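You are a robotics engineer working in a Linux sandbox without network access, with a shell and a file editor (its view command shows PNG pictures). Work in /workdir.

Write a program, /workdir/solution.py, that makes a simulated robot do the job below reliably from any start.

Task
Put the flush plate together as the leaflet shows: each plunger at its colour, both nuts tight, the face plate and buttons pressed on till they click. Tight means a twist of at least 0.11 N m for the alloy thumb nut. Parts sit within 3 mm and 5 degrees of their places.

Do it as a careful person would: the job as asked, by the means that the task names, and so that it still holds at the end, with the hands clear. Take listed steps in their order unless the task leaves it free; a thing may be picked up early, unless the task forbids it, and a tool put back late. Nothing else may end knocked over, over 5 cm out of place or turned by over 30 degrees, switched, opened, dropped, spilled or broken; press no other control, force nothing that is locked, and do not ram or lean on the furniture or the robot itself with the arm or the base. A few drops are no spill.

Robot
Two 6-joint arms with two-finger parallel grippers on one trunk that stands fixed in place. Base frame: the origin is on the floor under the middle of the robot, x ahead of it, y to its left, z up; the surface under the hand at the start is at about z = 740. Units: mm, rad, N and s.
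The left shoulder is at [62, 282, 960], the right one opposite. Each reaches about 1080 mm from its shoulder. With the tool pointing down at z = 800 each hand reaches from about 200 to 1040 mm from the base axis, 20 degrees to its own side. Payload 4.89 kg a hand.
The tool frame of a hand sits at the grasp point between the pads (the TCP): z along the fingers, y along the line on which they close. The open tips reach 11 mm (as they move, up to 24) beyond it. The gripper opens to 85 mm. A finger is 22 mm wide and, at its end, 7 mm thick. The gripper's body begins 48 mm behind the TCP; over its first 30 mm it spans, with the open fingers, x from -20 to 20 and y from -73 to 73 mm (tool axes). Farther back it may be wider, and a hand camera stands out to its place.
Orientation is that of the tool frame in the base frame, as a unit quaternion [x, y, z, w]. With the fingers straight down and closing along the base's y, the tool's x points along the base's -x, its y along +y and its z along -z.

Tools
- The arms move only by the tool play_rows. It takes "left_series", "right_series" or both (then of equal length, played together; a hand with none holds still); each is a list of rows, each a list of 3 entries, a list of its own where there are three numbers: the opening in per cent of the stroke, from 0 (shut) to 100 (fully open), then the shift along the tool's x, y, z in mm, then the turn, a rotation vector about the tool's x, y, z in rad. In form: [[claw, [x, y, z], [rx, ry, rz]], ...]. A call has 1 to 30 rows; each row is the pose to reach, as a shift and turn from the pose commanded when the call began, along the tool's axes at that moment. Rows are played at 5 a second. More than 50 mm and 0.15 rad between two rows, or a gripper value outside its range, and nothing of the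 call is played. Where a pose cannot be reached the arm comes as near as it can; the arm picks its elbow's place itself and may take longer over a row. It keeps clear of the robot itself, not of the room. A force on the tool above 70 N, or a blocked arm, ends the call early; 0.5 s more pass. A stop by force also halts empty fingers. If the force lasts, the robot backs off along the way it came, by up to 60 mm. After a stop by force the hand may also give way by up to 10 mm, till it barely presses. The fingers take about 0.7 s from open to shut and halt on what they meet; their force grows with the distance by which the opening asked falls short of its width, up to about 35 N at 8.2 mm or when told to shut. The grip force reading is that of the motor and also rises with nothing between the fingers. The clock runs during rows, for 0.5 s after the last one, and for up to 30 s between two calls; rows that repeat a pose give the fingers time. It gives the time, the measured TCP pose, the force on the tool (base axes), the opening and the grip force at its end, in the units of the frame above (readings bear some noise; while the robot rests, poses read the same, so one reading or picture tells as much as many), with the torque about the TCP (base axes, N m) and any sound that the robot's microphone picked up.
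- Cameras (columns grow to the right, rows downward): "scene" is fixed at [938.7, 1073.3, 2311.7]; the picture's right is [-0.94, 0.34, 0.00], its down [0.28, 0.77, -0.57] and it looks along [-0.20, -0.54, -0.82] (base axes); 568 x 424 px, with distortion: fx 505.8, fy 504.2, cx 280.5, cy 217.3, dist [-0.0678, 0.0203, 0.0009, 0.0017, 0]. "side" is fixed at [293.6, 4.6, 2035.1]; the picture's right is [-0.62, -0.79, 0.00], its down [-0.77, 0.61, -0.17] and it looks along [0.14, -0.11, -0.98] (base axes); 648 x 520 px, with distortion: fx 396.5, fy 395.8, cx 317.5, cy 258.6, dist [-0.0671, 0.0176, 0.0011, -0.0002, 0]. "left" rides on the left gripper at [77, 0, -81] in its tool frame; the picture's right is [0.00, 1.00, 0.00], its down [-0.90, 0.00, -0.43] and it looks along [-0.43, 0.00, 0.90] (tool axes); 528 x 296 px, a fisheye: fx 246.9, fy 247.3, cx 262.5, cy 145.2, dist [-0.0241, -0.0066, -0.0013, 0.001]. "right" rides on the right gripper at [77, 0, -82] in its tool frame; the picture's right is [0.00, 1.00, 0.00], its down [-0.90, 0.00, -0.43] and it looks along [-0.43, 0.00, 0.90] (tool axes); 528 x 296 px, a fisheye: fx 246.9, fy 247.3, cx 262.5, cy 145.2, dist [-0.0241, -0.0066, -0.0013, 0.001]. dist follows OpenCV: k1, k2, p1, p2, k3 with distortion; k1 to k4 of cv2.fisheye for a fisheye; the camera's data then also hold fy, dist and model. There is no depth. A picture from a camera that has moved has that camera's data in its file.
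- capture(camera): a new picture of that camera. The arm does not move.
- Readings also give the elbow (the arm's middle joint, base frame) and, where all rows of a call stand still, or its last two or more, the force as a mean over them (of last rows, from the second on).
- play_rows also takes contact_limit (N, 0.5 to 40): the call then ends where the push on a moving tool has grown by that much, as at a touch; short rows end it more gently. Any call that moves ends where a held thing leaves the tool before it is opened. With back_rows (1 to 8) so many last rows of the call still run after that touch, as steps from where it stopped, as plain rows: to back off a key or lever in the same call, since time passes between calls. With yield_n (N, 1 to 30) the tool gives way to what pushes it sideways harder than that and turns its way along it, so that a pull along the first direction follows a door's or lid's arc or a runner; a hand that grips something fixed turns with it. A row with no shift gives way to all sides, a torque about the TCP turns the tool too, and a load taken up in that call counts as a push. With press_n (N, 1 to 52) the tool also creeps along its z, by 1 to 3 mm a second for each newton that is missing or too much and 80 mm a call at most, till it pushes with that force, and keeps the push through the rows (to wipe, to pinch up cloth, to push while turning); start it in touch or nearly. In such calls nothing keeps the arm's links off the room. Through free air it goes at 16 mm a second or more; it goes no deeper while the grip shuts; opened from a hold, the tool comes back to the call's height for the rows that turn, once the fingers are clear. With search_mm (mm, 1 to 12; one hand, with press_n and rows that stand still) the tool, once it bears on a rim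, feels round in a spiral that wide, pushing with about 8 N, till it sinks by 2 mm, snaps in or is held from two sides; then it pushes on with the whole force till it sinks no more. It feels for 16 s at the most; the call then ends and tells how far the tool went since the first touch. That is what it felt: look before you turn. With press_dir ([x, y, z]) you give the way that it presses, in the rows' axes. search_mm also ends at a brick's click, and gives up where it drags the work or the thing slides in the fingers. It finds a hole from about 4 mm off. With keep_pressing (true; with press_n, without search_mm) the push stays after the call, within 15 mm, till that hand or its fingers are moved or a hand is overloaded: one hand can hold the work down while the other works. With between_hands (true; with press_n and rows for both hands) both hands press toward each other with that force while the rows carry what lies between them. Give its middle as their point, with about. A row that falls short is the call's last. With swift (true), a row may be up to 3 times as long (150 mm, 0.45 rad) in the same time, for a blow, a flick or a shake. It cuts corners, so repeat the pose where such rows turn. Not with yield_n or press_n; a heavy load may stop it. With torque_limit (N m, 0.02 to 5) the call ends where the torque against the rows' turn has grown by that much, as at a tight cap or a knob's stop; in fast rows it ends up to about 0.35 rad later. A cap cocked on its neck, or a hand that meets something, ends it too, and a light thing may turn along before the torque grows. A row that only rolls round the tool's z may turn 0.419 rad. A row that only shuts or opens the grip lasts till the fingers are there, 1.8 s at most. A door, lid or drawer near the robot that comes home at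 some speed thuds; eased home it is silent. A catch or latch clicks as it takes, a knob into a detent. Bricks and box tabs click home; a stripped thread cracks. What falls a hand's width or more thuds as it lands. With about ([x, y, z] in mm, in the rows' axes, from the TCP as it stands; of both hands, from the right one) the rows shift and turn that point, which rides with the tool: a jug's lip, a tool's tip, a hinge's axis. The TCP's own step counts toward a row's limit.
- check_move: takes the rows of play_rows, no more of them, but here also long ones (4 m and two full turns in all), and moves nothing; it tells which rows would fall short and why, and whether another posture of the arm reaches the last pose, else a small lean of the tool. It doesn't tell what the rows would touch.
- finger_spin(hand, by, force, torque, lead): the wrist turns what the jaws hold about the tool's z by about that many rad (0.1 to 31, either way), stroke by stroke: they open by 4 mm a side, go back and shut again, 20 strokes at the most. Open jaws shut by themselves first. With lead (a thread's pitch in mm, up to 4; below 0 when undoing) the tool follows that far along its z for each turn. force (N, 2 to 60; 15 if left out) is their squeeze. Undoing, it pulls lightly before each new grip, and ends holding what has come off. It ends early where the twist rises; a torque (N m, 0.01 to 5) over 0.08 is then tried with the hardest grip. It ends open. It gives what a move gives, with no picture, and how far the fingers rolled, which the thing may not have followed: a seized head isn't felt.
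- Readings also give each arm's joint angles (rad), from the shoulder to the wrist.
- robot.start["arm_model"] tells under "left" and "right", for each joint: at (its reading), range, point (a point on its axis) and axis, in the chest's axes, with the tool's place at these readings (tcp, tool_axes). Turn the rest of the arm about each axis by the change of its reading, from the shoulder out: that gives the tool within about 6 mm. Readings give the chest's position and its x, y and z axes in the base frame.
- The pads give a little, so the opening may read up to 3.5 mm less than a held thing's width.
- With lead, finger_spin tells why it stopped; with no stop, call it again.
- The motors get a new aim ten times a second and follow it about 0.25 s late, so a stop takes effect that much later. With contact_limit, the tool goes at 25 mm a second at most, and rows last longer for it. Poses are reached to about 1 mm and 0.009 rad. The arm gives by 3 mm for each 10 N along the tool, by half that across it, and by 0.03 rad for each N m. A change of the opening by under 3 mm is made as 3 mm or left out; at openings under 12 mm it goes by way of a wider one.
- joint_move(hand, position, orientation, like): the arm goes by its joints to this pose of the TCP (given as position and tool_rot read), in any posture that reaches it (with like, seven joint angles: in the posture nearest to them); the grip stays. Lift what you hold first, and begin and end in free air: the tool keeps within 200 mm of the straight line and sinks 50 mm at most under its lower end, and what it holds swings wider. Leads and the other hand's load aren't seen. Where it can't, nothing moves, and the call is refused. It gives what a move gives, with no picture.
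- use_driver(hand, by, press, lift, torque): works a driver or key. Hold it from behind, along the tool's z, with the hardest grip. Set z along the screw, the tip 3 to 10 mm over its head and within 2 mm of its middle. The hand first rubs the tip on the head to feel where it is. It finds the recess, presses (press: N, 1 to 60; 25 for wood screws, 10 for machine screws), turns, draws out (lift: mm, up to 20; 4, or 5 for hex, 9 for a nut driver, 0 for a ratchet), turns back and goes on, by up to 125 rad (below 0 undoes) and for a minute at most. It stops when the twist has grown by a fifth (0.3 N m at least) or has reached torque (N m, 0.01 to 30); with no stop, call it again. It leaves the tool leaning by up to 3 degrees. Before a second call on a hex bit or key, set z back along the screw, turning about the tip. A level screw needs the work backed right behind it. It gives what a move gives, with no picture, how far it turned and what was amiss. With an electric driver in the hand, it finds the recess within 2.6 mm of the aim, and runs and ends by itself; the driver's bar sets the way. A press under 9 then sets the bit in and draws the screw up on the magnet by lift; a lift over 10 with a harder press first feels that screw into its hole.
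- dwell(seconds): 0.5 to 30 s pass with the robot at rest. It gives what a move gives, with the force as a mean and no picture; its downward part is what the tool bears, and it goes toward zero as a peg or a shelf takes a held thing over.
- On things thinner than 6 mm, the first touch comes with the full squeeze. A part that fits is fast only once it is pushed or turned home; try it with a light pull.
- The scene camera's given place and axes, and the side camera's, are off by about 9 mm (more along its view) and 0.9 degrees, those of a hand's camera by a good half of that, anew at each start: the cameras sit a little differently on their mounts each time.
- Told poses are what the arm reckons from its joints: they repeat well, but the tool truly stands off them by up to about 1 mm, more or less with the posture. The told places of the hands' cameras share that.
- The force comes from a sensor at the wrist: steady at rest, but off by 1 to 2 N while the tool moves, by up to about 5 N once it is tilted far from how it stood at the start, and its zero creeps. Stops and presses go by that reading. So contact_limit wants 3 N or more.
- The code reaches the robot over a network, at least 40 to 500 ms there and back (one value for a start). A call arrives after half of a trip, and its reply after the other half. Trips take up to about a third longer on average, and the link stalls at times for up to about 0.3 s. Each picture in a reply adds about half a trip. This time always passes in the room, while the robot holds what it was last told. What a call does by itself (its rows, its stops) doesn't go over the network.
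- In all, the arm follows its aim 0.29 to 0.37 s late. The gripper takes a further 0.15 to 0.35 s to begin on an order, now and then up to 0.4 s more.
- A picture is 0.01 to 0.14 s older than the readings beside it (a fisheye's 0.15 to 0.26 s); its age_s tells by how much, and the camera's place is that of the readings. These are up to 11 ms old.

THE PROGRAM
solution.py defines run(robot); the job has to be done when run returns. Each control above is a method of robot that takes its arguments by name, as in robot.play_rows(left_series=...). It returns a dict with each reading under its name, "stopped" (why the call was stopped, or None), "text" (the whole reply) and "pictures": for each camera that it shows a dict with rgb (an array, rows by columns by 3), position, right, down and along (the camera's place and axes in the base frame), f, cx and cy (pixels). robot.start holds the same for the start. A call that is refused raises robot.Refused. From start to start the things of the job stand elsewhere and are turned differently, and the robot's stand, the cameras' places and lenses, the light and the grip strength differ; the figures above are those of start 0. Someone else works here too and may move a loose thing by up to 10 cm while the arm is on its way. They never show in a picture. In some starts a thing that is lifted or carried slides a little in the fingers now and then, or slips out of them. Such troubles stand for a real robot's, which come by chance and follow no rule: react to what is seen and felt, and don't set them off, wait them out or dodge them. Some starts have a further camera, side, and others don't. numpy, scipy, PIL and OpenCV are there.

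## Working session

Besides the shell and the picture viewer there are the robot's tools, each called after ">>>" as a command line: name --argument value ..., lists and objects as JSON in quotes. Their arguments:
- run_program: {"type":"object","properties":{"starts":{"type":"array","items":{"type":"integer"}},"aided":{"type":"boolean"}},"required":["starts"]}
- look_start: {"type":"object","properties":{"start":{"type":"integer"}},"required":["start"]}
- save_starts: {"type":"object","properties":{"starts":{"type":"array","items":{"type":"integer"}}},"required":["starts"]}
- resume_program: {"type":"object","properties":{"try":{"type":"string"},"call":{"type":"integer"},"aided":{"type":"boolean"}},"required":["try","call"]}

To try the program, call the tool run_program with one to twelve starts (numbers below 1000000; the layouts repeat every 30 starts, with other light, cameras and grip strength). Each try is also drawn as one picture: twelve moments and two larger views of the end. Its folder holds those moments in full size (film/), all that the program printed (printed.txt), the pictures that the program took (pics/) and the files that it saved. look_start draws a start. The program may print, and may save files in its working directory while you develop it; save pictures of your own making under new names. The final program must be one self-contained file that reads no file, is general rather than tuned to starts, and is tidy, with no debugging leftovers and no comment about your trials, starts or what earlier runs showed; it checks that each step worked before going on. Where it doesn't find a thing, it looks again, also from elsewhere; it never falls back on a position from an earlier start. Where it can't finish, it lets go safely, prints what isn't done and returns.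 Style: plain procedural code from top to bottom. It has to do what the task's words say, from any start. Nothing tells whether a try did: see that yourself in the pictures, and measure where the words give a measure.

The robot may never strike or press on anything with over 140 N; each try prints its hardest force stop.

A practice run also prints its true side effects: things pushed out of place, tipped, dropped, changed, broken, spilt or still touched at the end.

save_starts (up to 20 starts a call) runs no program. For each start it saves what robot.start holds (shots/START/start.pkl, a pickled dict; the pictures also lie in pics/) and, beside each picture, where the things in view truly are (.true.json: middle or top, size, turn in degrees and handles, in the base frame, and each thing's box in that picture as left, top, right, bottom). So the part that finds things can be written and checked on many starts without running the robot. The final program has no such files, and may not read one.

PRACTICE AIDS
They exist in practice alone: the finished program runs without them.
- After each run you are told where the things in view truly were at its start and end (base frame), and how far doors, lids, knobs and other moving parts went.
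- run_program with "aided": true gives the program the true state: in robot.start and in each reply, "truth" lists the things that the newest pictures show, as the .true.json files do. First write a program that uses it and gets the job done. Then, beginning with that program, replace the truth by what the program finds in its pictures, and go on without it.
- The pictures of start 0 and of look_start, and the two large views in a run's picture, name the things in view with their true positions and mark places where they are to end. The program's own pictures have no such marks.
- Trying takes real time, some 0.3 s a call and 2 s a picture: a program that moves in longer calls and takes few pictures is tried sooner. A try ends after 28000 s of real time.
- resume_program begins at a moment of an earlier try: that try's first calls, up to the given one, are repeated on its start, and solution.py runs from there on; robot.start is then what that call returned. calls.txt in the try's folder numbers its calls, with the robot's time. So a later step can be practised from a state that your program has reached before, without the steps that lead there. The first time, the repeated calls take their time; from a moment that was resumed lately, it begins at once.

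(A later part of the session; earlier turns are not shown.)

```bash
cd /workdir && cat src/f_job.py
```

```text
# ---------------------------------------------------------------- putting the parts on the frame
# Seats are poses in the frame's axes. For each kind: how far above its seat it is held ready, how far above
# its seat it comes to rest before it is pressed or screwed home, and how much that height may be off.

def seat_at(x, z):
    return np.array([x, 0.0, z]), np.eye(3)


SEATS = {"spring": [seat_at(-45, 17), seat_at(45, 17)],
         "blue plunger": [seat_at(-45, 33)], "green plunger": [seat_at(45, 33)],
         "bar": [seat_at(0, 39)], "nut": [seat_at(-92, 48.5), seat_at(92, 48.5)], "plate": [seat_at(0, 53)],
         "large button": [seat_at(-45, 58)], "small button": [seat_at(45, 58)]}
APPROACH = {"spring": (28, 0, 3.5), "blue plunger": (24, 0, 3.5), "green plunger": (24, 0, 3.5), "bar": (28, 0, 3.5),
            "nut": (18, 4.5, 2.0), "plate": (17, 3.0, 2.9), "large button": (19, 1, 3.0), "small button": (19, 1, 3.0)}
ATTEMPTS = 20
PITCH = 0.8
SNUG, FIRM, TIGHT = 0.15, 0.2, 0.12  # N m: the twists to spin a nut down, to firm it up and to check it
PRESSED = ["plate", *BUTTONS]
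NUDGES = [(0, 0)] * 3 + [(radius * np.cos(k * 2.4), radius * np.sin(k * 2.4))
                         for k, radius in enumerate(np.linspace(0.9, 2.4, 10))]


def seating_tool(hand, kind, seat, held):
    """The tool pose that brings a held part to its seat with the least roll, if the hand gets there."""
    ways = [compose(state["frame"], (seat[0], yawed(way))) for way in ([0] if kind == "plate" else [0, np.pi])]
    tools = [compose(way, inverse(held)) for way in ways]
    tools = [tool for tool in tools if reachable(hand, raised(tool, APPROACH[kind][0]), 1)]
    return min(tools, key=lambda tool: abs(posture(hand, tool)["roll"]), default=None)


def seen_in_hand(view):
    """How the held part sits in the fingers by a picture, or None if it has slid too far to be made out."""
    kind, views = state["held"]["kind"], [past_fingers(view)]
    slack, reaches, least = (([1.5, 0.2, 0.7, 0, 0.03, 0], (4, 3, 2, 1.5), 0.25) if kind in ROUND else
                             ([2, 2, 1, 0.02, 0.02, 0.01], (8, 5, 3, 2, 1.5, 1.5), 0.4))
    seen = fit(views, SHAPES[kind], compose(view["tool"], state["held"]["pose"]), slack, reaches)
    return compose(inverse(view["tool"]), seen) if support(views, SHAPES[kind], seen) > least else None


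def insert(hand, seat):
    """Lowers the held part onto its seat, feeling for the right depth; True if it rests there.

    The pads centre a round part better than a picture shows it, unless it has slid or won't go in."""
    held = state["held"]
    kind, (ready, rest, leeway) = held["kind"], APPROACH[held["kind"]]
    tool = seating_tool(hand, kind, seat, held["pose"])
    if tool is None or not carry(hand, raised(tool, ready)):
        return False
    for attempt, nudge in enumerate(NUDGES):
        view = look(hand)
        seen = seen_in_hand(view) if holding(hand) else None
        if seen is None:
            return False
        if kind not in ROUND or length(seen[0] - held["pose"][0]) > 2.2:
            held["pose"] = seen
        if kind != "plate" and not fix_frame([view]):
            state["stale"] = True
            return False
        tool = seating_tool(hand, kind, (seat[0] + [*nudge, 0], seat[1]), seen if attempt > 1 else held["pose"]) or tool
        gap = lower(hand, raised(tool, rest), leeway + 1.5)
        if abs(gap) < leeway:
            return holding(hand)
        move(hand, raised(tool, ready), step=8, rest=1)
        if gap < 0 and kind == "nut":
            break
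    return False


def touch_top(hand, kind, seat, force=4.0, start=12.0):
    """Presses shut finger tips on a part at its seat; tells how much higher its top is than it is in the end."""
    top = max(piece[:, 2].max() for piece in pieces(kind))
    roll = np.clip(posture(hand, measured(hand))["roll"], -2.5, 2.5)
    tool = upright_tool(hand, placed(state["frame"], seat[0] + (top + tip_depth(0)) * UP), roll)
    if not travel(hand, within_reach(hand, raised(tool, start))):
        return np.inf
    grip(hand, 0)
    gap = lower(hand, tool, 4 + force / 1.5, limit=force)
    rise(hand, 22)
    return gap


def press_home(hand, kind, seat):
    """Presses the plate or a button till it has clicked."""
    for force in (30, 40) if kind == "plate" else (18, 30):
        gap = touch_top(hand, kind, seat, force)
        if state["clicked"]:
            return abs(gap) < 3
    return False


def spin(hand, angle, lead, torque):
    text = note(state["robot"].finger_spin(hand=hand, by=angle, force=20, torque=torque, lead=lead))["text"]
    state["opening"][hand], state["held"] = width(hand), None
    return text


def tighten(hand, seat):
    """Spins a nut down, firms it up, and checks that it bears the twist that is asked for and sits on the bar."""
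    for _ in range(6):
        text = spin(hand, 31, PITCH, SNUG)
        if "stopped:" in text:
            break
        position, rotation = measured(hand)
        move(hand, (np.array([*placed(state["frame"], seat[0])[:2], position[2]]), rotation))
    if "torque asked for" in text:
        spin(hand, 0.6, PITCH, FIRM)
        text = spin(hand, 0.6, PITCH, TIGHT)
    rise(hand, 25)
    if "torque asked for" not in text or abs(touch_top(hand, "nut", seat)) > 2.2:
        return False
    state["stale"] |= not look_at_frame(hand)
    return True


def finish_nut(hand, seat, gap):
    """Tightens a nut that is on its stud already. One that spins freely on the bar is upside down and is taken off."""
    grasp = GRIPS["nut"]
    middle = placed(state["frame"], seat[0] + max(gap, 0) * UP)
    tool = middle + (grasp["tips"] + tip_depth(grasp["width"])) * UP, measured(hand)[1]
    grip(hand, grasp["take"])
    if lower(hand, tool, 0) < 3:
        grip(hand, 0)
    if abs(width(hand) - grasp["width"]) > 3:
        let_go(hand, grasp["take"])
        return False
    if gap > 2 or "torque asked for" in spin(hand, 20, 0.1, SNUG):
        return tighten(hand, seat)
    grip(hand, 0)
    state.update(stale=False, held={"kind": "nut", "hand": hand, "grasp": grasp, "taken at": tool, "known": True,
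                                    "pose": squared("nut", compose(inverse(tool), (middle, DOWN)))})
    rise(hand, 30)
    put_away()
    return False


def seen_on_seat(views, kind, seat):
    views = [past_fingers(view) for view in views]
    pose = fit(views, SHAPES[kind], compose(state["frame"], seat), [1, 1, 1, 0.02, 0.02, 0.01])
    return support(views, SHAPES[kind], pose) > 0.4


def came_to_its_seat(hand, kind, seat):
    """Feels and looks whether a part that was lost lies on its seat, and if so makes it fast where that is needed."""
    take_over(hand)
    _, rest, leeway = APPROACH[kind]
    for along in (-70, 70) if kind == "bar" else (0,):
        gap = touch_top(hand, kind, (seat[0] + [along, 0, 0], seat[1]), start=45)
        if not -2.5 < gap < rest + leeway:
            return False
    if kind == "nut":
        return finish_nut(hand, seat, gap)
    if kind in PRESSED:
        return press_home(hand, kind, seat)
    return seen_on_seat(close_views(hand, placed(state["frame"], seat[0]), 100, [-1.5, 0, 1.5]), kind, seat)


def look_at_frame(hand):
    """Measures the frame with this hand's camera."""
    return fix_frame(close_views(hand, state["frame"][0], 110, [-1.5, 1.5]), (8, 5, 3, 2, 1.5, 1.5))


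def lies_on_frame(thing):
    return thing["pose"][0][2] > state["table"] + 24 and length(thing["pose"][0] - state["frame"][0]) < 230


def best_plan(taker, thing, seat, tried):
    """A grasp that hasn't failed yet, if possible one that leads straight to the seat.

    Where the neighbours leave no room, the fingers open less, and doubtful neighbours are left to be felt for."""
    kind, pose = thing["kind"], thing["pose"]
    for tight, least in ((False, 0), (True, 0), (False, 0.5), (True, 0.5)):
        others = neighbours(thing, least)
        plans = straight_grasps(taker, thing, others, tight) if kind not in ROUND or tilt(pose) < 0.01 else []
        for plan in plans:
            held = squared(kind, compose(inverse(plan["tool"]), pose))
            plan["direct"] = (taker == state["hand for"][kind] and not (kind == "plate" and lies_on_frame(thing))
                              and abs(held[0][0]) < 31 and seating_tool(taker, kind, seat, held) is not None)
        plans.sort(key=lambda plan: not plan["direct"])
        for plan in plans + (leaning_grasps(taker, thing, others, tight) if kind in ROUND else []):
            if is_new(plan["tool"], tried):
                return plan
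    return None


def make_room(hand, thing, tried):
    """Pushes a part that can't be grasped away from what is in the way; False if there is no way to."""
    plan = push_plan(hand, thing, tried)
    if plan is None:
        return False
    tool = plan["tool"]
    tried.append(tool)
    state["opening"][hand] = 0.0
    if travel(hand, within_reach(hand, raised(tool, 20))) and lower(hand, tool, 4, limit=3.0) < 4:
        move(hand, (measured(hand)[0] + plan["push"] + 0.5 * UP, measured(hand)[1]), step=4.0, contact_limit=8.0)
        thing["pose"] = thing["pose"][0] + plan["shift"], thing["pose"][1]
    rise(hand, 40)
    if near_frame(thing):
        state["stale"] |= not look_at_frame(hand)
    return True


def put_away():
    """Sets down the part that a hand still holds."""
    held = state["held"]
    if held and holding(held["hand"]):
        set_down(held["hand"], measured(held["hand"])[1])


def install(kind, seat):
    """Puts one part on the frame, righting it on the table first if need be."""
    tried = []
    for attempt in range(ATTEMPTS):
        hand = state["hand for"][kind]
        if kind in state["lost"] and (state["stale"] or not attempt) and came_to_its_seat(hand, kind, seat):
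            return True
        if state["stale"]:
            survey()
        if not state["mounted"] and not frame_in_reach(state["frame"], 3):
            draw_frame_closer()
        hand = next((side for side in (hand, *SIDE) if reaches_seat(side, state["frame"], seat)), hand)
        state["hand for"][kind] = hand
        thing = locate(kind)
        if thing is None:
            return False
        if kind == "plate" and not lies_on_frame(thing) and not look_at_frame(hand):
            state["stale"] = True
            continue
        taker = hand_at(thing)
        plan = best_plan(taker, thing, seat, tried)
        state["clicked"] = False
        if plan is None:
            if not make_room(taker, thing, tried):
                state["stale"], tried = True, []
        elif not pick(taker, thing, plan):
            tried.append(plan["tool"])
            state["stale"] |= near_frame(thing) and not look_at_frame(taker)
        elif not plan.get("direct"):
            set_down(taker, plan["ending"])
        elif not insert(hand, seat):
            put_away()
            if kind in state["lost"] and len(SEATS[kind]) > 1 and not state["stale"]:
                search_near(kind, placed(state["frame"], seat[0]))
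        elif fasten(hand, kind, seat):
            return True
        else:
            lose(hand, kind)
    return False


def fasten(hand, kind, seat):
    if kind == "nut":
        return tighten(hand, seat)
    let_go(hand, GRIPS[kind]["leave"])
    return press_home(hand, kind, seat) if kind in PRESSED else seen_on_seat([look(hand)], kind, seat)


def reaches_seat(hand, frame, seat, spare=3):
    return posture(hand, upright_tool(hand, placed(frame, seat[0] + 48 * UP)))["stretch"] < 816 - spare


def frame_in_reach(frame, spare):
    """Whether each part's hand gets over its seats, with the frame standing so."""
    return all(reaches_seat(hand, frame, seat, spare)
               for kind, hand in state["hand for"].items() for seat in SEATS[kind])


def draw_frame_closer():
    """Slides the frame by a sleeve, along a free way, as little as it takes to bring its seats in reach."""
    frame = state["frame"]
    others, base = heights(state["things"], 4), placed(frame, block((-116, 116), (-77, 77), (0, 0), 6)[::2])
    shifts = sorted(block((-150, 0), (-150, 150), (0, 0), 6)[::2], key=length)
    shift = next((shift for shift in shifts if frame_in_reach((frame[0] + shift, frame[1]), 12) and all(
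        height_at(others, base + share * shift).max() <= state["table"] for share in (0.25, 0.5, 0.75, 1))), None)
    if shift is None:
        return
    grasps = [(hand, compose(frame, (np.array([x, 0, 9 + tip_depth(19)]), yawed(way) @ DOWN)))
              for hand in SIDE for x in (-45, 45) for way in (0, np.pi)]
    grasps = [(hand, tool) for hand, tool in grasps if reachable(hand, raised(tool, 30))]
    if grasps:
        hand, tool = max(grasps, key=lambda entry: entry[1][0] @ unit(shift) - abs(posture(*entry)["roll"]))
        take_over(hand)
        state["opening"][hand] = 38
        if travel(hand, raised(tool, 25)) and lower(hand, tool, 0, step=3.0) < 3:
            grip(hand, 0)
            move(hand, (measured(hand)[0] + shift, measured(hand)[1]), step=6)
            state["frame"] = frame[0] + (measured(hand)[0] - tool[0]) * [1, 1, 0], frame[1]
        let_go(hand, 38)
        state["stale"] = not look_at_frame(hand)


def get_bearings():
    """Surveys the table, calibrates both cameras on the frame and shares the parts out between the hands."""
    for count in range(3):
        state.update(surveys=count, frame=None)
        views = [view for hand in SIDE for view in views_from_above(hand)]
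        if find_frame(views) and all(calibrate(hand) for hand in list(SIDE)[::-1]):
            state["leaflet"] = find_leaflet(views)
            take_stock(views)
            plates = [thing["pose"][0] for thing in state["things"] if thing["kind"] == "plate"]
            inner, outer = ("right", "left") if plates and plates[0][1] > state["frame"][0][1] else ("left", "right")
            state["hand for"] = {kind: outer if kind in PRESSED else inner for kind in SEATS}
            return True
    return False


def run(robot):
    begin(robot)
    steps = [(kind, seat) for kind, seats in SEATS.items() for seat in seats]
    try:
        if get_bearings():
            while steps and install(*steps[0]):
                state["mounted"].append(steps.pop(0))
    except (robot.Refused, ValueError, cv2.error) as error:
        print("Stopped early:", error)
    put_away()
    for hand in SIDE:
        park(hand)
    if steps:
        print("Not done:", ", ".join(kind for kind, _ in steps))
```

```bash
cd /workdir && ls runs/025_start303 && sed -n 295,365p runs/025_start303/calls.txt | cut -c1-200; cat runs/025_start303/printed.txt | head; ls runs/025_start303/film
```

```text
calls.txt
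film
film.png
pics
printed.txt
solution.py
295 942.1 s play_rows
296 943.7 s play_rows
297 945.3 s play_rows
298 947.7 s play_rows
299 948.0 s capture
300 950.6 s play_rows
301 951.0 s capture
302 953.6 s play_rows
303 954.0 s capture
304 958.5 s play_rows
305 958.9 s capture
306 961.3 s play_rows
307 963.7 s play_rows
308 965.3 s play_rows
309 968.1 s play_rows
310 968.4 s capture
311 971.4 s play_rows
312 973.0 s play_rows
313 973.4 s capture
314 976.2 s play_rows
315 977.6 s play_rows
316 979.2 s play_rows
317 980.8 s play_rows
318 984.0 s play_rows
319 986.3 s play_rows
320 986.7 s capture
321 989.3 s play_rows
322 989.6 s capture
323 992.2 s play_rows
324 992.6 s capture
325 995.2 s play_rows
326 995.5 s capture
327 998.7 s play_rows
328 1001.1 s play_rows
329 1001.4 s capture
330 1004.0 s play_rows
331 1004.4 s capture
332 1006.9 s play_rows
333 1007.3 s capture
334 1009.9 s play_rows
335 1010.2 s capture
336 1022.2 s play_rows
337 1022.5 s capture
338 1025.1 s play_rows
339 1025.5 s capture
340 1028.1 s play_rows
341 1028.4 s capture
342 1033.2 s play_rows
343 1035.6 s play_rows
344 1035.9 s capture
345 1038.5 s play_rows
346 1038.9 s capture
347 1041.8 s play_rows
348 1042.2 s capture
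349 1044.7 s play_rows
350 1045.1 s capture
351 1048.1 s play_rows
352 1050.5 s play_rows
353 1050.8 s capture
354 1053.4 s play_rows
355 1053.8 s capture
356 1056.5 s play_rows
357 1056.9 s capture
358 1059.5 s play_rows
359 1059.8 s capture
360 1070.5 s play_rows
361 1070.9 s capture
362 1073.5 s play_rows
363 1073.8 s capture
364 1076.4 s play_rows
365 1076.8 s capture
Not done: large button, small button
00_0s.png
01_34s.png
02_76s.png
03_117s.png
04_190s.png
05_265s.png
06_371s.png
07_635s.png
08_989s.png
09_1156s.png
10_1367s.png
11_1594s.png
```

```bash
cd /workdir && cat devhooks.py; cat build.py; cat sheet.py; cat mkres.py; cat res.py
```

```text
# ================================================================ development logging
import pickle, sys, time, traceback, copy
np.set_printoptions(precision=1, suppress=True, linewidth=200)
DEV = {"truth": [], "n": 0, "depth": 0, "log": None, "calls": 0, "notes": []}
def LOG(*a):
    DEV["log"].write(f"{state['reading']['clock']:7.1f} c{DEV['calls']:<4}" + "  " * DEV["depth"] + " ".join(str(x) for x in a) + "\n"); DEV["log"].flush()
def kind_of(name):
    for k, n in (('spring','spring'),('blue','blue plunger'),('green','green plunger'),('nut','nut'),('large','large button'),('small','small button'),('bar','bar'),('face','plate'),('board','board'),('frame','frame')):
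        if k in name: return n
def near_truth(kind, p):
    T = [t for t in DEV["truth"] if kind_of(t["name"]) == kind]
    if not T: return ""
    t = min(T, key=lambda t: length(p - t["centre"]))
    return f"[est-true {np.round(p - t['centre'], 1)} tilt {t['tilt']} yaw {t['yaw']:.0f}]"
def P(pose):
    return f"{np.round(pose[0],1)} tilt {np.degrees(tilt(pose)):.1f} yaw {np.degrees(np.arctan2(pose[1][1,0],pose[1][0,0])):.1f}"
def TH(t): return f"{t['kind']} {P(t['pose'])} { {k: round(v, 2) for k, v in t['likeness'].items()} } {near_truth(t['kind'], t['pose'][0])}"
class Spy:
    def __init__(s, r): s.r = r; s.start = r.start; s.Refused = r.Refused
    def __getattr__(s, name):
        def call(**kw):
            reply = getattr(s.r, name)(**kw); DEV["calls"] += 1
            if reply.get("truth"): DEV["truth"] = reply["truth"]
            extra = [l for l in reply["text"].split("\n") if not l.startswith(("left_", "right_", "chest", "clock", "left joints", "right joints", "taken"))]
            if extra: LOG("~", name, [e[:110] for e in extra], {k: v for k, v in kw.items() if "series" not in k})
            return reply
        return call
def hook(name, before=None, after=None, keep=False):
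    f = globals()[name]
    def g(*a, **k):
        if keep:
            pickle.dump({x: y for x, y in state.items() if x not in ("robot", "reading")}, open(f"state{DEV['calls']:04d}.pkl", "wb"))
        m = before(*a, **k) if before else None
        if before: LOG(">", name, m); DEV["depth"] += 1
        t0 = time.process_time()
        try: r = f(*a, **k)
        except Exception:
            if keep: print(traceback.format_exc()[-1200:])
            raise
        finally:
            if before: DEV["depth"] -= 1
        if after:
            m = after(r, *a, **k)
            if m is not None: LOG("<", name, m, f"cpu {time.process_time() - t0:.0f}" if time.process_time() - t0 > 5 else "")
        return r
    globals()[name] = g
_look = look
def look(hand):
    v = _look(hand); DEV["n"] += 1
    who = sys._getframe(1).f_code.co_name
    DEV["view"] = f"v{DEV['calls']:04d}_{who}.pkl"
    pickle.dump({"view": {**{k: x for k, x in v.items() if k not in ("clear", "image")}, "png": cv2.imencode(".jpg", v["image"].astype(np.uint8), [1, 98, cv2.IMWRITE_JPEG_SAMPLING_FACTOR, cv2.IMWRITE_JPEG_SAMPLING_FACTOR_444])[1]},
                 "truth": DEV["truth"], "state": {k: state.get(k) for k in ("mount", "frame", "held", "mounted", "things", "leaflet")}}, open(DEV["view"], "wb"))
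    return v
_support = support
def support(*a):
    DEV["support"] = _support(*a); return DEV["support"]
_fit = fit
def fit(views, shape, pose, *a, **k):
    r = _fit(views, shape, pose, *a, **k); DEV["fit"] = (pose, r); return r
def FIT():
    d = compose(inverse(DEV["fit"][0]), DEV["fit"][1])
    return f"support {DEV['support']:.2f} shift {np.round(d[0], 2).tolist()} turn {np.round(np.degrees(turn_vector(d[1])), 2).tolist()}"
def bad(r, name):
    if not r: DEV["notes"].append(name)
    return r
def frame_text():
    f = state["frame"]; return f"{P(f)} {near_truth('frame', f[0] + 27 * UP)}"
def stock(r, *a):
    for t in state["things"]: LOG("    ", TH(t))
    return f"leaflet {state['leaflet']}"
def lowered(r, hand, goal, *a, **k):
    d = compose(inverse(goal), measured(hand))
    return f"gap {r:.1f} off {np.round((measured(hand)[0] - goal[0])[:2], 2).tolist()} turn {np.round(np.degrees(turn_vector(d[1])), 2).tolist()} F {state['reading'][hand + '_ft_force']} w {width(hand)}"
def plan_text(r, *a):
    return f"{len(r)} " + (f"price {r[0]['price']:.2f} lean {np.degrees(np.arcsin(r[0]['tool'][1][2,0])):.0f} end {np.degrees(np.arcsin(r[0]['ending'][2,0])):.0f} width {r[0]['grasp']['width']} take {r[0]['grasp']['take']}" if r else "")
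def held_text(view):
    h = state["held"]; return near_truth(h["kind"], compose(view["tool"], h["pose"])[0])
hook("install", lambda k, s: (k, s[0]), lambda r, *a: r, keep=True)
hook("calibrate", None, lambda r, h: f"{h} {r} support {DEV['support']:.2f} {frame_text()} mount {np.round(state['mount'][h][0], 1)} {np.round(np.degrees(turn_vector(state['mount'][h][1])), 2).tolist()}")
hook("take_stock", None, stock)
hook("survey", lambda: DEV["notes"].append("survey"), None)
hook("inspect", None, lambda r, t, w: TH(t))
hook("fix_frame", None, lambda r, *a: f"{bad(r, 'fix_frame')} {FIT()} {frame_text()}")
hook("best_plan", None, lambda r, *a: plan_text([r]) + f" direct {r.get('direct')}" if r else f"{bad(r, 'no plan')}")
hook("pick", lambda h, t, p: (h, t["kind"], DEV["calls"]), lambda r, h, t, p: f"{bad(r, 'pick')} w {width(h)} {FIT()}")
hook("lower", None, lowered)
hook("travel", None, lambda r, h, g, *a: None if r else f"FAILED {bad(r, 'travel')} {h} goal {P(g)} at {P(measured(h))}")
hook("seen_in_hand", None, lambda r, v: f"{bad(r is not None, 'slid')} {FIT()} {held_text(v)} {DEV['view']}")
hook("push_plan", None, lambda r, *a: (DEV["notes"].append("push" if r else "NO PUSH"), r and (round(r["price"], 1), r["shift"], P(r["tool"]), r["push"]))[1])
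hook("make_room", lambda *a: "", lambda r, *a: r)
hook("way_out", None, lambda r, t: r if r.any() else None)
hook("finish_nut", lambda h, s, g: g, lambda r, *a: r)
hook("insert", lambda h, s: "", lambda r, *a: bad(r, "insert"))
hook("set_down", lambda *a: DEV["notes"].append("set_down " + state["held"]["kind"]), lambda r, *a: "")
hook("tighten", lambda *a: "", lambda r, *a: bad(r, "tighten"))
hook("press_home", lambda *a: "", lambda r, *a: bad(r, "press"))
hook("came_to_its_seat", lambda *a: "", lambda r, *a: (DEV["notes"].append("SEATED") if r else None, r)[1])
hook("lose", None, lambda r, h, k: (DEV["notes"].append("lost " + k), k)[1])
hook("seen_on_seat", None, lambda r, v, k, s: f"{bad(r, 'NOT SEEN ' + k)} {k} {FIT()}")
hook("search_near", lambda k, p: DEV["notes"].append("SEARCH"), lambda r, *a: TH(state["things"][-1]))
hook("like_underside", None, lambda r, *a: f"{r:.2f}")
hook("draw_frame_closer", lambda: frame_text(), lambda r: frame_text())
_run = run
def run(robot):
    DEV["log"] = open("log.txt", "w")
    try:
        if RESUME:
            saved = pickle.loads(RESUMES[min(RESUMES, key=lambda c: abs(c - robot.start["clock"]))])
            state.update({"lost": {}, **saved}, robot=Spy(robot), reading=robot.start)
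            l = state["leaflet"]
            if len(l) == 3: state["leaflet"] = np.array([l[0] - 4, (l[1] + l[2]) / 2])
            if isinstance(state["lost"], set): state["lost"] = {}
            steps = [(kind, seat) for kind, seats in SEATS.items() for seat in seats][len(state["mounted"]):][:MOUNTS]
            while steps and install(*steps[0]): state["mounted"].append(steps.pop(0))
            for hand in SIDE: park(hand)
        else:
            _run(Spy(robot))
    except Exception:
        print(traceback.format_exc()[-1500:])
    print("clock", state["reading"]["clock"], "calls", DEV["calls"], "pictures", DEV["n"], "mounted", len(state["mounted"]), ",".join(n for n in DEV["notes"] if n not in ("insert", "survey")).replace("set_down", "sd").replace(" plunger", "").replace(" button", "")[:330])
import glob,sys
s=''.join(open(f).read() for f in sorted(glob.glob('/workdir/src/[a-y]_*.py')))
mode=sys.argv[1] if len(sys.argv)>1 else 'dev'
if mode!='final':
    s+=open('/workdir/devhooks.py').read()
    s+='RESUME = %r\n'%(open(sys.argv[2],'rb').read() if len(sys.argv)>2 and sys.argv[2].endswith('.pkl') else None)
    for f in sys.argv[2:]:
        if f.endswith('.py'): s+='\n'+open(f).read()
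compile(s,'solution.py','exec'); open('/workdir/solution.py','w').write(s); print(mode,len(s.splitlines()),'lines')
import sys,glob,json,cv2,numpy as np
run,a,b=sys.argv[1],int(sys.argv[2]),int(sys.argv[3]); step=int(sys.argv[4]) if len(sys.argv)>4 else 1
fs=[f for f in sorted(glob.glob(f'runs/{run}/pics/*.png')) if a<=int(f.split('/')[-1].split('_')[0])<=b][::step]
ims=[]
for f in fs:
    j=json.load(open(f[:-3]+'json')); im=cv2.imread(f); im=cv2.resize(im,(400,224))
    cv2.putText(im,f.split('/')[-1][:-4]+' '+str(np.round(j['position']).astype(int)),(3,14),0,0.45,(0,0,255),1); ims.append(im)
while len(ims)%4: ims.append(ims[0]*0)
cv2.imwrite('v/sheet.png',np.vstack([np.hstack(ims[i:i+4]) for i in range(0,len(ims),4)])); print(len(fs))
"""python3 mkres.py N_MOUNTS run:call[:lost kind] ...  -> res.py holding states keyed by clock"""
import sys,glob,pickle,re
R={}
for a in sys.argv[2:]:
    run,call,*lost=a.split(':'); call=int(call)
    f=[f for f in sorted(glob.glob(f'runs/{run}/state*.pkl')) if int(f[-8:-4])<=call][-1]
    st=pickle.load(open(f,'rb'))
    if lost: st['lost']={lost[0]}; st['stale']=True
    clock=[float(l.split()[1]) for l in open(f'runs/{run}/calls.txt') if l.split()[0]==str(call)][0]
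    R[clock]=pickle.dumps(st); print(a,f,clock,len(st['mounted']))
open('res.py','w').write(f'RESUMES = {R!r}\nRESUME = True\nMOUNTS = {sys.argv[1]}\n')
RESUMES = {756.9: b'\x80\x04\x95\xc0\x11\x00\x00\x00\x00\x00\x00}\x94(\x8c\x05table\x94G@\x87 \x00\x00\x00\x00\x00\x8c\x07opening\x94}\x94(\x8c\x04left\x94G@F\x00\x00\x00\x00\x00\x00\x8c\x05right\x94G@U@\x00\x00\x00\x00\x00u\x8c\x08shoulder\x94}\x94(h\x04\x8c\x16numpy._core.multiarray\x94\x8c\x0c_reconstruct\x94\x93\x94\x8c\x05numpy\x94\x8c\x07ndarray\x94\x93\x94K\x00\x85\x94C\x01b\x94\x87\x94R\x94(K\x01K\x03\x85\x94h\x0b\x8c\x05dtype\x94\x93\x94\x8c\x02f8\x94\x89\x88\x87\x94R\x94(K\x03\x8c\x01<\x94NNNJ\xff\xff\xff\xffJ\xff\xff\xff\xffK\x00t\x94b\x89C\x18b\x10X9\xb4\x08N@\xf0\xa7\xc6K7Az@\x9a\x99\x99\x99\x99\x01\x8e@\x94t\x94bh\x05h\nh\rK\x00\x85\x94h\x0f\x87\x94R\x94(K\x01K\x03\x85\x94h\x17\x89C\x18\x04V\x0e-\xb2\xddM@\x10X9\xb4\xc8>z\xc0\x9a\x99\x99\x99\x99\x01\x8e@\x94t\x94bu\x8c\x05mount\x94}\x94(h\x04h\nh\rK\x00\x85\x94h\x0f\x87\x94R\x94(K\x01K\x03\x85\x94h\x17\x89C\x18~\xc1\xb6\xed\x96C\x12\xc0\xba\xa4\x89C}\xb3=\xc0\xe6\xd6\xb0\x9bYPY\xc0\x94t\x94bh\nh\rK\x00\x85\x94h\x0f\x87\x94R\x94(K\x01K\x03K\x03\x86\x94h\x17\x89CH\xf0\xdaIW\xe7\xff\xef?\x99\xfd\xbb\x9b\x11Js\xbf\xd6Vr\xe9Z\xf5R\xbf\xdf\xef\xf5\xd0iJs?\xc0\xc6\x9f\xa8\xe8\xff\xef?\xb8\x17h\x05iq2?\x01\xe4\xf2\x11\xbe\xefR?G\xa6\x8a\xef\xc8\xcc2\xbf\x06\xb7Q\x83\xfe\xff\xef?\x94t\x94b\x86\x94h\x05h\nh\rK\x00\x85\x94h\x0f\x87\x94R\x94(K\x01K\x03\x85\x94h\x17\x89C\x18h\x15\xe5\x0f\r\xf6\xfb?\xb3\x1e\xedD\xa3\xd5<\xc0p\r\xd6r\x8cBZ\xc0\x94t\x94bh\nh\rK\x00\x85\x94h\x0f\x87\x94R\x94(K\x01K\x03K\x03\x86\x94h\x17\x89CH\xc8z\xf7\xcd\x9a\xfe\xef?\x9e2\x8fU\x9e\xc6\x92?H\x1c\x89f\xe37a?\xc1\x0f<\xb1H\xca\x92\xbf\x1d\x9c\x0e\xdbm\xfe\xef?\xbcZ\x1e\xf7\x92\x02|?\xa1b\x901\x160`\xbf\xdbP\xe4m\xcb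)|\xbf}\x97\xeeT\xca\xff\xef?\x94t\x94b\x86\x94u\x8c\x04held\x94N\x8c\x06things\x94]\x94(}\x94(\x8c\x04kind\x94\x8c\x05board\x94\x8c\x08likeness\x94}\x94\x8c\x04pose\x94h\nh\rK\x00\x85\x94h\x0f\x87\x94R\x94(K\x01K\x03\x85\x94h\x17\x89C\x18\xc6\xbcr\t;k\x86@GO\x81\x18\xc4\xfbr@\x00\x00\x00\x00\x00 \x87@\x94t\x94bh\nh\rK\x00\x85\x94h\x0f\x87\x94R\x94(K\x01K\x03K\x03\x86\x94h\x17\x89CH2\x83\xe1\t\x8c\x08n\xbf\xfbw\xf8\xe7\xf1\xff\xef\xbf\x00\x00\x00\x00\x00\x00\x00\x00\xfbw\xf8\xe7\xf1\xff\xef?2\x83\xe1\t\x8c\x08n\xbf\x00\x00\x00\x00\x00\x00\x00\x00\x00\x00\x00\x00\x00\x00\x00\x00\x00\x00\x00\x00\x00\x00\x00\x00\xfe\xff\xff\xff\xff\xff\xef?\x94t\x94b\x86\x94u}\x94(hBhChD}\x94hFh\nh\rK\x00\x85\x94h\x0f\x87\x94R\x94(K\x01K\x03\x85\x94h\x17\x89C\x18\xc1s\':\xd0\x18\x86@\xb9/>\xefD\xebu\xc0\x00\x00\x00\x00\x00 \x87@\x94t\x94bh\nh\rK\x00\x85\x94h\x0f\x87\x94R\x94(K\x01K\x03K\x03\x86\x94h\x17\x89CH\xb6\xb0G\xe1\xdc\x1c\xbe\xbf\xf4\x8dd\x06!\xc7\xef\xbf\x00\x00\x00\x00\x00\x00\x00\x00\xf4\x8dd\x06!\xc7\xef?\xb6\xb0G\xe1\xdc\x1c\xbe\xbf\x00\x00\x00\x00\x00\x00\x00\x00\x00\x00\x00\x00\x00\x00\x00\x00\x00\x00\x00\x00\x00\x00\x00\x00\x00\x00\x00\x00\x00\x00\xf0?\x94t\x94b\x86\x94u}\x94(hB\x8c\x05plate\x94hFh\nh\rK\x00\x85\x94h\x0f\x87\x94R\x94(K\x01K\x03\x85\x94h\x17\x89C\x18\xfc0w\xe3-\xb2\x87@\xca\xde\xad\xea\x01\x95u\xc0\xba\x1a\x0e\xfe\xd2\x90\x87@\x94t\x94bh\nh\rK\x00\x85\x94h\x0f\x87\x94R\x94(K\x01K\x03K\x03\x86\x94h\x17\x89CH\xd7\xf2!f\x16Z\xbf?p\x134\x83U\xc2\xef?\x00\x00\x00\x00\x00\x00\x00\x00p\x134\x83U\xc2\xef\xbf\xd7\xf2!f\x16Z\xbf?\x00\x00\x00\x00\x00\x00\x00\x00\x00\x00\x00\x00\x00\x00\x00\x00\x00\x00\x00\x00\x00\x00\x00\x00\xfe\xff\xff\xff\xff\xff\xef?\x94t\x94b\x86\x94hD}\x94hdG?\xf0\x00\x00\x00\x00\x00\x00su}\x94(hB\x8c\x06holder\x94hFh\nh\rK\x00\x85\x94h\x0f\x87\x94R\x94(K\x01K\x03\x85\x94h\x17\x89C\x18K\xae\x7f\xd8s\xce\x85@X}\x035Bul@\xc1\x9d\xd2b\xaf\xbb\x87@\x94t\x94bh\nh\rK\x00\x85\x94h\x0f\x87\x94R\x94(K\x01K\x03K\x03\x86\x94h\x17\x89CH\xff\xff\xff\xff\xff\xff\xef?,\x10\x1c\xfb\xd8\x18\x92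;NI\xb8/iZ\xf7\xbc\xc1D\x1c\xd0\xf1_\x94\xbb\xff\xff\xff\xff\xff\xff\xef?\t;\xea\x9e\xb9\x98q\xbd-I=KfZ\xf7<\xd3\xbd\x13:\xba\x98q=\xff\xff\xff\xff\xff\xff\xef?\x94t\x94b\x86\x94hD}\x94(\x8c\x06spring\x94G?\xe2\x95\x1d\xb2i\x0e\'\x8c\x03nut\x94G?\xdfI\x1c\x9a\xa1p\xa6htG?\xe84\xf3`|\x02Yuu}\x94(hBhthFh\nh\rK\x00\x85\x94h\x0f\x87\x94R\x94(K\x01K\x03\x85\x94h\x17\x89C\x18\xde\x91Ax;\xce\x85@\x95\xa2G\xf1W\x9cw@\x94\xde<\xe4\xc7\xbd\x87@\x94t\x94bh\nh\rK\x00\x85\x94h\x0f\x87\x94R\x94(K\x01K\x03K\x03\x86\x94h\x17\x89CH\x01\x00\x00\x00\x00\x00\xf0?\x18\xdc\xbbr\xd4>\xa7;\xdd\xf4m>\xb5Zp\xbd\xbc\x94\x83\xe6p\xa0\x92;\x01\x00\x00\x00\x00\x00\xf0?\x06s\r\xd8\x81\xeeY\xbd\xad\xde*\xff\xb4Zp=\xc8x\xccr\x82\xeeY=\x00\x00\x00\x00\x00\x00\xf0?\x94t\x94b\x86\x94hD}\x94(h\x83G?\xe2&\xb6\xf7a\x16\xc2h\x84G?\xdf\x8c"\x078\x9cfhtG?\xe7sI\x80W\x18,uu}\x94(hB\x8c\x0clarge button\x94hFh\nh\rK\x00\x85\x94h\x0f\x87\x94R\x94(K\x01K\x03\x85\x94h\x17\x89C\x18\x02\x1f\x87\xc7;\x90\x82@\x8b\xf5\x7f`\x07Iq\xc0\xd6\xd9\x18[\x17\xac\x87@\x94t\x94bh\nh\rK\x00\x85\x94h\x0f\x87\x94R\x94(K\x01K\x03K\x03\x86\x94h\x17\x89CH\xff\xff\xff\xff\xff\xff\xef?@\xb6Q(\x18t\xb7\xbb\x86\xd3\xc9\x8d_^o=\x00\xda\x917)\xcde;\x01\x00\x00\x00\x00\x00\xf0?g\x05f\xf6\xe7\xe2_\xbd\xa0\xaa\xe07S^o\xbd\xa4\xa4\x90\x05\xe5\xe2_=\xff\xff\xff\xff\xff\xff\xef?\x94t\x94b\x86\x94hD}\x94(h\x95G?\xe5l\x8cs\x0b\xe2\x1a\x8c\x0csmall button\x94G?\xd5\x88\xd1\x99(\x03\x9cuu}\x94(hBh\x84hFh\nh\rK\x00\x85\x94h\x0f\x87\x94R\x94(K\x01K\x03\x85\x94h\x17\x89C\x18\xea\xb9\x9e\xef\xd1\x12\x80@\xfc\xe7\xce\xb6\x10\xdeh@\xb9/H2\xa8G\x87@\x94t\x94bh\nh\rK\x00\x85\x94h\x0f\x87\x94R\x94(K\x01K\x03K\x03\x86\x94h\x17\x89CH\xff\xff\xff\xff\xff\xff\xef?$n\xde\x83\xfe=\xde\xbb\x88=@\xfdcL\x18=\x00@\xad\x9b\xe8\x9f\xd2\xbb\x01\x00\x00\x00\x00\x00\xf0?\xe0\x04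;P\x7f\x9eq\xbd?\xc1Q\x94oL\x18\xbd\xd2 O\xf5v\x9eq=\x00\x00\x00\x00\x00\x00\xf0?\x94t\x94b\x86\x94hD}\x94(h\x83G?\xd1\xddf%^]\xc6h\x84G?\xe4P\xbb6vs\x85htG?\xd0SjK\xa0A\xcauu}\x94(hBh\x84hFh\nh\rK\x00\x85\x94h\x0f\x87\x94R\x94(K\x01K\x03\x85\x94h\x17\x89C\x18\x98q<\xb3\xa2X\x82@IV\x12\x94A\xfau@\x01\xeaV\x0b\x13\x98\x87@\x94t\x94bh\nh\rK\x00\x85\x94h\x0f\x87\x94R\x94(K\x01K\x03K\x03\x86\x94h\x17\x89CH\x15\x16}6\xe1:\xef?)q\xf7_\xc3\xeb\x85?\x8c\xae_\xd3w\xe0\xcb\xbf)q\xf7_\xc3\xeb\x85?Yd\xd2\x03\xff\xd8\xef?:|\x99\\\xf1\xcc\xb8?\x8c\xae_\xd3w\xe0\xcb?:|\x99\\\xf1\xcc\xb8\xbfnzO:\xe0\x13\xef?\x94t\x94b\x86\x94hD}\x94(h\x83G?\xd9\x86f\xf3\xc0`\xe4h\x84G?\xe2\xe0M%\xf4\x13\xachtG?\xd4\xf6\xbdR7\xa5\xe2uu}\x94(hBh\xa4hFh\nh\rK\x00\x85\x94h\x0f\x87\x94R\x94(K\x01K\x03\x85\x94h\x17\x89C\x18\x99\x85g)\xa4t\x81@={"\x8e\xd2\xda{\xc0@\xc9\xb1\xb4\xec\xa6\x87@\x94t\x94bh\nh\rK\x00\x85\x94h\x0f\x87\x94R\x94(K\x01K\x03K\x03\x86\x94h\x17\x89CH\xa3\xf8H\xe8#j\xed?\xbc3\xbc\r\xd254\xbf\xe1\x8cYT\x9e3\xd9\xbf\x1a2&\xab\x94s\x05?\x9a~\x9f\x80\xff\xff\xef?x\x13\x084M\x88F\xbfG\x0e\xba\xd3\x9e3\xd9?\x0f\xae\x98\x8b\x1b/D?Y-\xf9y#j\xed?\x94t\x94b\x86\x94hD}\x94(h\x95G?\xd2UP\x1b\x905\xc4h\xa4G?\xdf\x99\xc8\xbd\x91&\x1euu}\x94(hBh\x83hFh\nh\rK\x00\x85\x94h\x0f\x87\x94R\x94(K\x01K\x03\x85\x94h\x17\x89C\x18\x8e\xa3\x1ei\xc0\x8f\x82@\xedVg\x18\xc3mn\xc0\x0c\x02C\x91\xc4\xdb\x87@\x94t\x94bh\nh\rK\x00\x85\x94h\x0f\x87\x94R\x94(K\x01K\x03K\x03\x86\x94h\x17\x89CH\xf28\xce\x1b5\xc9\xef?\xa6"\xe0j\x8a9{\xbf\x02\xf6\'V\x9e\x82\xbd?\x14\xf3\'V\x9e\x82\xbd?\xe3c\xe9`SS\xbd?OE\x9bI\x19\x93\xef\xbf^P\xe3j\x8a9{\xbf_\x0c\xcd-\xe4\xc9\xef?\xf0`\xe9`SS\xbd?\x94t\x94b\x86\x94hD}\x94(h\x83G?\xd0\x14\x97\x19e\xf1\x0ch\x84G?\xd2E\x89>\x01\xe3\x9fhtG?\xc8Q\xc0x\x12]&uu}\x94(hBh\x83hFh\nh\rK\x00\x85\x94h\x0f\x87\x94R\x94(K\x01K\x03\x85\x94h\x17\x89C\x18@\xb1\xbc\xbc\xf1\xe1\x82@\xab\x9dh_\xc7\r{@M\x82\xfe\xdf\xfb\x06\x88@\x94t\x94bh\nh\rK\x00\x85\x94h\x0f\x87\x94R\x94(K\x01K\x03K\x03\x86\x94h\x17\x89CH\xce\xb9\x9bOH\xb0\xef?\nm\xfdQ\xb1\xb3\xc0\xbf\xec\xb9\x11B\x8d\xc6\xa8?\xb6\xfd%B\x921\xa7?\x87\xfek\x08&1\xe4?\x83\x04\xaa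,_\xc8\xe8?g\r~/\xe3\xd7\xc0\xbf\x0c\xe0j(\xadx\xe8\xbfYi\xeb\xe5D/\xe4?\x94t\x94b\x86\x94hD}\x94(h\x83G?\xcc\xf0\xe7VS\xae\xdfh\x84G?\xd0\x95\x8f\x15^\x16,htG?\xc1\x06%\xd7\x85ZMuu}\x94(hBh\x83hFh\nh\rK\x00\x85\x94h\x0f\x87\x94R\x94(K\x01K\x03\x85\x94h\x17\x89C\x18\xab\xbc\xc3\x11\x80d\x8a@\xdaf\xf7\xc8&\xbbx@\x9bt\x86\xf4\x9f"\x88@\x94t\x94bh\nh\rK\x00\x85\x94h\x0f\x87\x94R\x94(K\x01K\x03K\x03\x86\x94h\x17\x89CH\xcf\xf1C~Y\xec\xef?O\x91I\xfdtl\xb1?fug\xef\x14\xdb\x89\xbfe\x11\x95f\xfa\xec\xaa\xbfh\xf7\xf6\xb8\x10\xa4\xeb?\xa5\xadF\x070\t\xe0?\xb0ku\xca\xd0\x0b\xa7?z.\xa4\x86\xcd\xf3\xdf\xbf\xf5\x1aj\xcai\xb0\xeb?\x94t\x94b\x86\x94hD}\x94(h\x83G?\xca\x83\xc4\x82\xa3\xe6\x03h\x84G?\xcc\x03\xfc\x02\xb0\xc6\rhtG?\xc3{Ym\x81\x12\xb0uu}\x94(hBhthFh\nh\rK\x00\x85\x94h\x0f\x87\x94R\x94(K\x01K\x03\x85\x94h\x17\x89C\x18kE\x03\x9c\\\x08\x87@\x96\xfbQ\x19d\x04r@V\xf1#\x0fy\xbc\x87@\x94t\x94bh\nh\rK\x00\x85\x94h\x0f\x87\x94R\x94(K\x01K\x03K\x03\x86\x94h\x17\x89CH\xff\xff\xff\xff\xff\xff\xef?:J\xe2~\xaf\xe6\xc0;\x88dB\xec\xdf4X=}\x80Me\xdd\xd9\xa1\xbb\x00\x00\x00\x00\x00\x00\xf0?\xa0\x8fv\xe4y-1\xbdz\xcc\xb7\x84\xe84X\xbd\xd0\xca%KP-1=\x00\x00\x00\x00\x00\x00\xf0?\x94t\x94b\x86\x94hD}\x94ue\x8c\x07mounted\x94]\x94(h\x83h\nh\rK\x00\x85\x94h\x0f\x87\x94R\x94(K\x01K\x03\x85\x94h\x17\x89C\x18\x00\x00\x00\x00\x00\x80F\xc0\x00\x00\x00\x00\x00\x00\x00\x00\x00\x00\x00\x00\x00\x001@\x94t\x94bh\nh\rK\x00\x85\x94h\x0f\x87\x94R\x94(K\x01K\x03K\x03\x86\x94h\x17\x89CH\x00\x00\x00\x00\x00\x00\xf0?\x00\x00\x00\x00\x00\x00\x00\x00\x00\x00\x00\x00\x00\x00\x00\x00\x00\x00\x00\x00\x00\x00\x00\x00\x00\x00\x00\x00\x00\x00\xf0?\x00\x00\x00\x00\x00\x00\x00\x00\x00\x00\x00\x00\x00\x00\x00\x00\x00\x00\x00\x00\x00\x00\x00\x00\x00\x00\x00\x00\x00\x00\xf0?\x94t\x94b\x86\x94\x86\x94h\x83h\nh\rK\x00\x85\x94h\x0f\x87\x94R\x94(K\x01K\x03\x85\x94h\x17\x89C\x18\x00\x00\x00\x00\x00\x80F@\x00\x00\x00\x00\x00\x00\x00\x00\x00\x00\x00\x00\x00\x001@\x94t\x94bh\nh\rK\x00\x85\x94h\x0f\x87\x94R\x94(K\x01K\x03K\x03\x86\x94h\x17\x89CH\x00\x00\x00\x00\x00\x00\xf0?\x00\x00\x00\x00\x00\x00\x00\x00\x00\x00\x00\x00\x00\x00\x00\x00\x00\x00\x00\x00\x00\x00\x00\x00\x00\x00\x00\x00\x00\x00\xf0?\x00\x00\x00\x00\x00\x00\x00\x00\x00\x00\x00\x00\x00\x00\x00\x00\x00\x00\x00\x00\x00\x00\x00\x00\x00\x00\x00\x00\x00\x00\xf0?\x94t\x94b\x86\x94\x86\x94\x8c\x0cblue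 plunger\x94h\nh\rK\x00\x85\x94h\x0f\x87\x94R\x94(K\x01K\x03\x85\x94h\x17\x89C\x18\x00\x00\x00\x00\x00\x80F\xc0\x00\x00\x00\x00\x00\x00\x00\x00\x00\x00\x00\x00\x00\x80@@\x94t\x94bh\nh\rK\x00\x85\x94h\x0f\x87\x94R\x94(K\x01K\x03K\x03\x86\x94h\x17\x89CH\x00\x00\x00\x00\x00\x00\xf0?\x00\x00\x00\x00\x00\x00\x00\x00\x00\x00\x00\x00\x00\x00\x00\x00\x00\x00\x00\x00\x00\x00\x00\x00\x00\x00\x00\x00\x00\x00\xf0?\x00\x00\x00\x00\x00\x00\x00\x00\x00\x00\x00\x00\x00\x00\x00\x00\x00\x00\x00\x00\x00\x00\x00\x00\x00\x00\x00\x00\x00\x00\xf0?\x94t\x94b\x86\x94\x86\x94\x8c\rgreen plunger\x94h\nh\rK\x00\x85\x94h\x0f\x87\x94R\x94(K\x01K\x03\x85\x94h\x17\x89C\x18\x00\x00\x00\x00\x00\x80F@\x00\x00\x00\x00\x00\x00\x00\x00\x00\x00\x00\x00\x00\x80@@\x94t\x94bh\nh\rK\x00\x85\x94h\x0f\x87\x94R\x94(K\x01K\x03K\x03\x86\x94h\x17\x89CH\x00\x00\x00\x00\x00\x00\xf0?\x00\x00\x00\x00\x00\x00\x00\x00\x00\x00\x00\x00\x00\x00\x00\x00\x00\x00\x00\x00\x00\x00\x00\x00\x00\x00\x00\x00\x00\x00\xf0?\x00\x00\x00\x00\x00\x00\x00\x00\x00\x00\x00\x00\x00\x00\x00\x00\x00\x00\x00\x00\x00\x00\x00\x00\x00\x00\x00\x00\x00\x00\xf0?\x94t\x94b\x86\x94\x86\x94\x8c\x03bar\x94h\nh\rK\x00\x85\x94h\x0f\x87\x94R\x94(K\x01K\x03\x85\x94h\x17\x89C\x18\x00\x00\x00\x00\x00\x00\x00\x00\x00\x00\x00\x00\x00\x00\x00\x00\x00\x00\x00\x00\x00\x80C@\x94t\x94bh\nh\rK\x00\x85\x94h\x0f\x87\x94R\x94(K\x01K\x03K\x03\x86\x94h\x17\x89CH\x00\x00\x00\x00\x00\x00\xf0?\x00\x00\x00\x00\x00\x00\x00\x00\x00\x00\x00\x00\x00\x00\x00\x00\x00\x00\x00\x00\x00\x00\x00\x00\x00\x00\x00\x00\x00\x00\xf0?\x00\x00\x00\x00\x00\x00\x00\x00\x00\x00\x00\x00\x00\x00\x00\x00\x00\x00\x00\x00\x00\x00\x00\x00\x00\x00\x00\x00\x00\x00\xf0?\x94t\x94b\x86\x94\x86\x94e\x8c\x04lost\x94}\x94h\x83h\nh\rK\x00\x85\x94h\x0f\x87\x94R\x94(K\x01K\x03\x85\x94h\x17\x89C\x18\x00\x00\x00\x00\x00\xcc\x84@\x9a\x99\x99\x99\x99\x19F@\x00\x00\x00\x00\x00X\x89@\x94t\x94bs\x8c\x05frame\x94h\nh\rK\x00\x85\x94h\x0f\x87\x94R\x94(K\x01K\x03\x85\x94h\x17\x89C\x18l\n\x07\xa7\xe9\x1d\x85@\xcc/\xb3\xefX\xb6\xcd?\x00\x00\x00\x00\x00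 \x87@\x94t\x94bh\nh\rK\x00\x85\x94h\x0f\x87\x94R\x94(K\x01K\x03K\x03\x86\x94h\x17\x89CHJ;\xed\x8d:\x7f\xcd?\xb5\x1bC\xc9\x83#\xef?\x00\x00\x00\x00\x00\x00\x00\x00\xbb\x1bC\xc9\x83#\xef\xbfM;\xed\x8d:\x7f\xcd?\x00\x00\x00\x00\x00\x00\x00\x00\x00\x00\x00\x00\x00\x00\x00\x00\x00\x00\x00\x00\x00\x00\x00\x00\xfb\xff\xff\xff\xff\xff\xef?\x94t\x94b\x86\x94\x8c\x07leaflet\x94h\nh\rK\x00\x85\x94h\x0f\x87\x94R\x94(K\x01K\x02\x85\x94h\x17\x89C\x10\x00\x00\x00\x00\x00\xe0\x8b@\x00\x00\x00\x00\x00\x00H\xc0\x94t\x94b\x8c\x07surveys\x94K\x02\x8c\x05stale\x94\x89\x8c\x07clicked\x94\x89\x8c\x08hand for\x94}\x94(h\x83h\x04j,\x01\x00\x00h\x04j;\x01\x00\x00h\x04jJ\x01\x00\x00h\x04h\x84h\x04hdh\x05h\x95h\x05h\xa4h\x05uu.'}
RESUME = True
MOUNTS = 0
```

```bash
cd /workdir && sed -n 255,296p runs/025_start303/calls.txt | awk '{printf "%s %s %s | ", $1,$2,$4}'; echo; ls runs/025_start303/pics | grep png | awk -F_ '$1>=300 && $1<=345' | tr '\n' ' '; python3 sheet.py 025_start303 300 335; python3 build.py dev
```

```text
255 861.6 capture | 256 865.9 play_rows | 257 868.6 play_rows | 258 869.0 capture | 259 871.4 play_rows | 260 871.8 capture | 261 874.1 play_rows | 262 874.5 capture | 263 877.6 play_rows | 264 878.0 capture | 265 880.6 play_rows | 266 882.5 play_rows | 267 882.9 capture | 268 887.3 play_rows | 269 887.6 capture | 270 890.1 play_rows | 271 892.5 play_rows | 272 894.1 play_rows | 273 899.1 play_rows | 274 899.4 capture | 275 902.5 play_rows | 276 904.1 play_rows | 277 905.6 play_rows | 278 907.4 play_rows | 279 909.2 play_rows | 280 913.1 play_rows | 281 914.5 play_rows | 282 916.9 play_rows | 283 917.2 capture | 284 919.8 play_rows | 285 920.1 capture | 286 922.8 play_rows | 287 923.1 capture | 288 928.0 play_rows | 289 930.4 play_rows | 290 930.7 capture | 291 933.7 play_rows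 | 292 936.1 play_rows | 293 937.8 play_rows | 294 940.4 play_rows | 295 942.1 play_rows | 296 943.7 play_rows | 
301_right.png 303_right.png 305_right.png 307_right.png 310_right.png 312_right.png 318_right.png 327_right.png 329_right.png 331_right.png 334_right.png 344_right.png 11
dev 1816 lines
```

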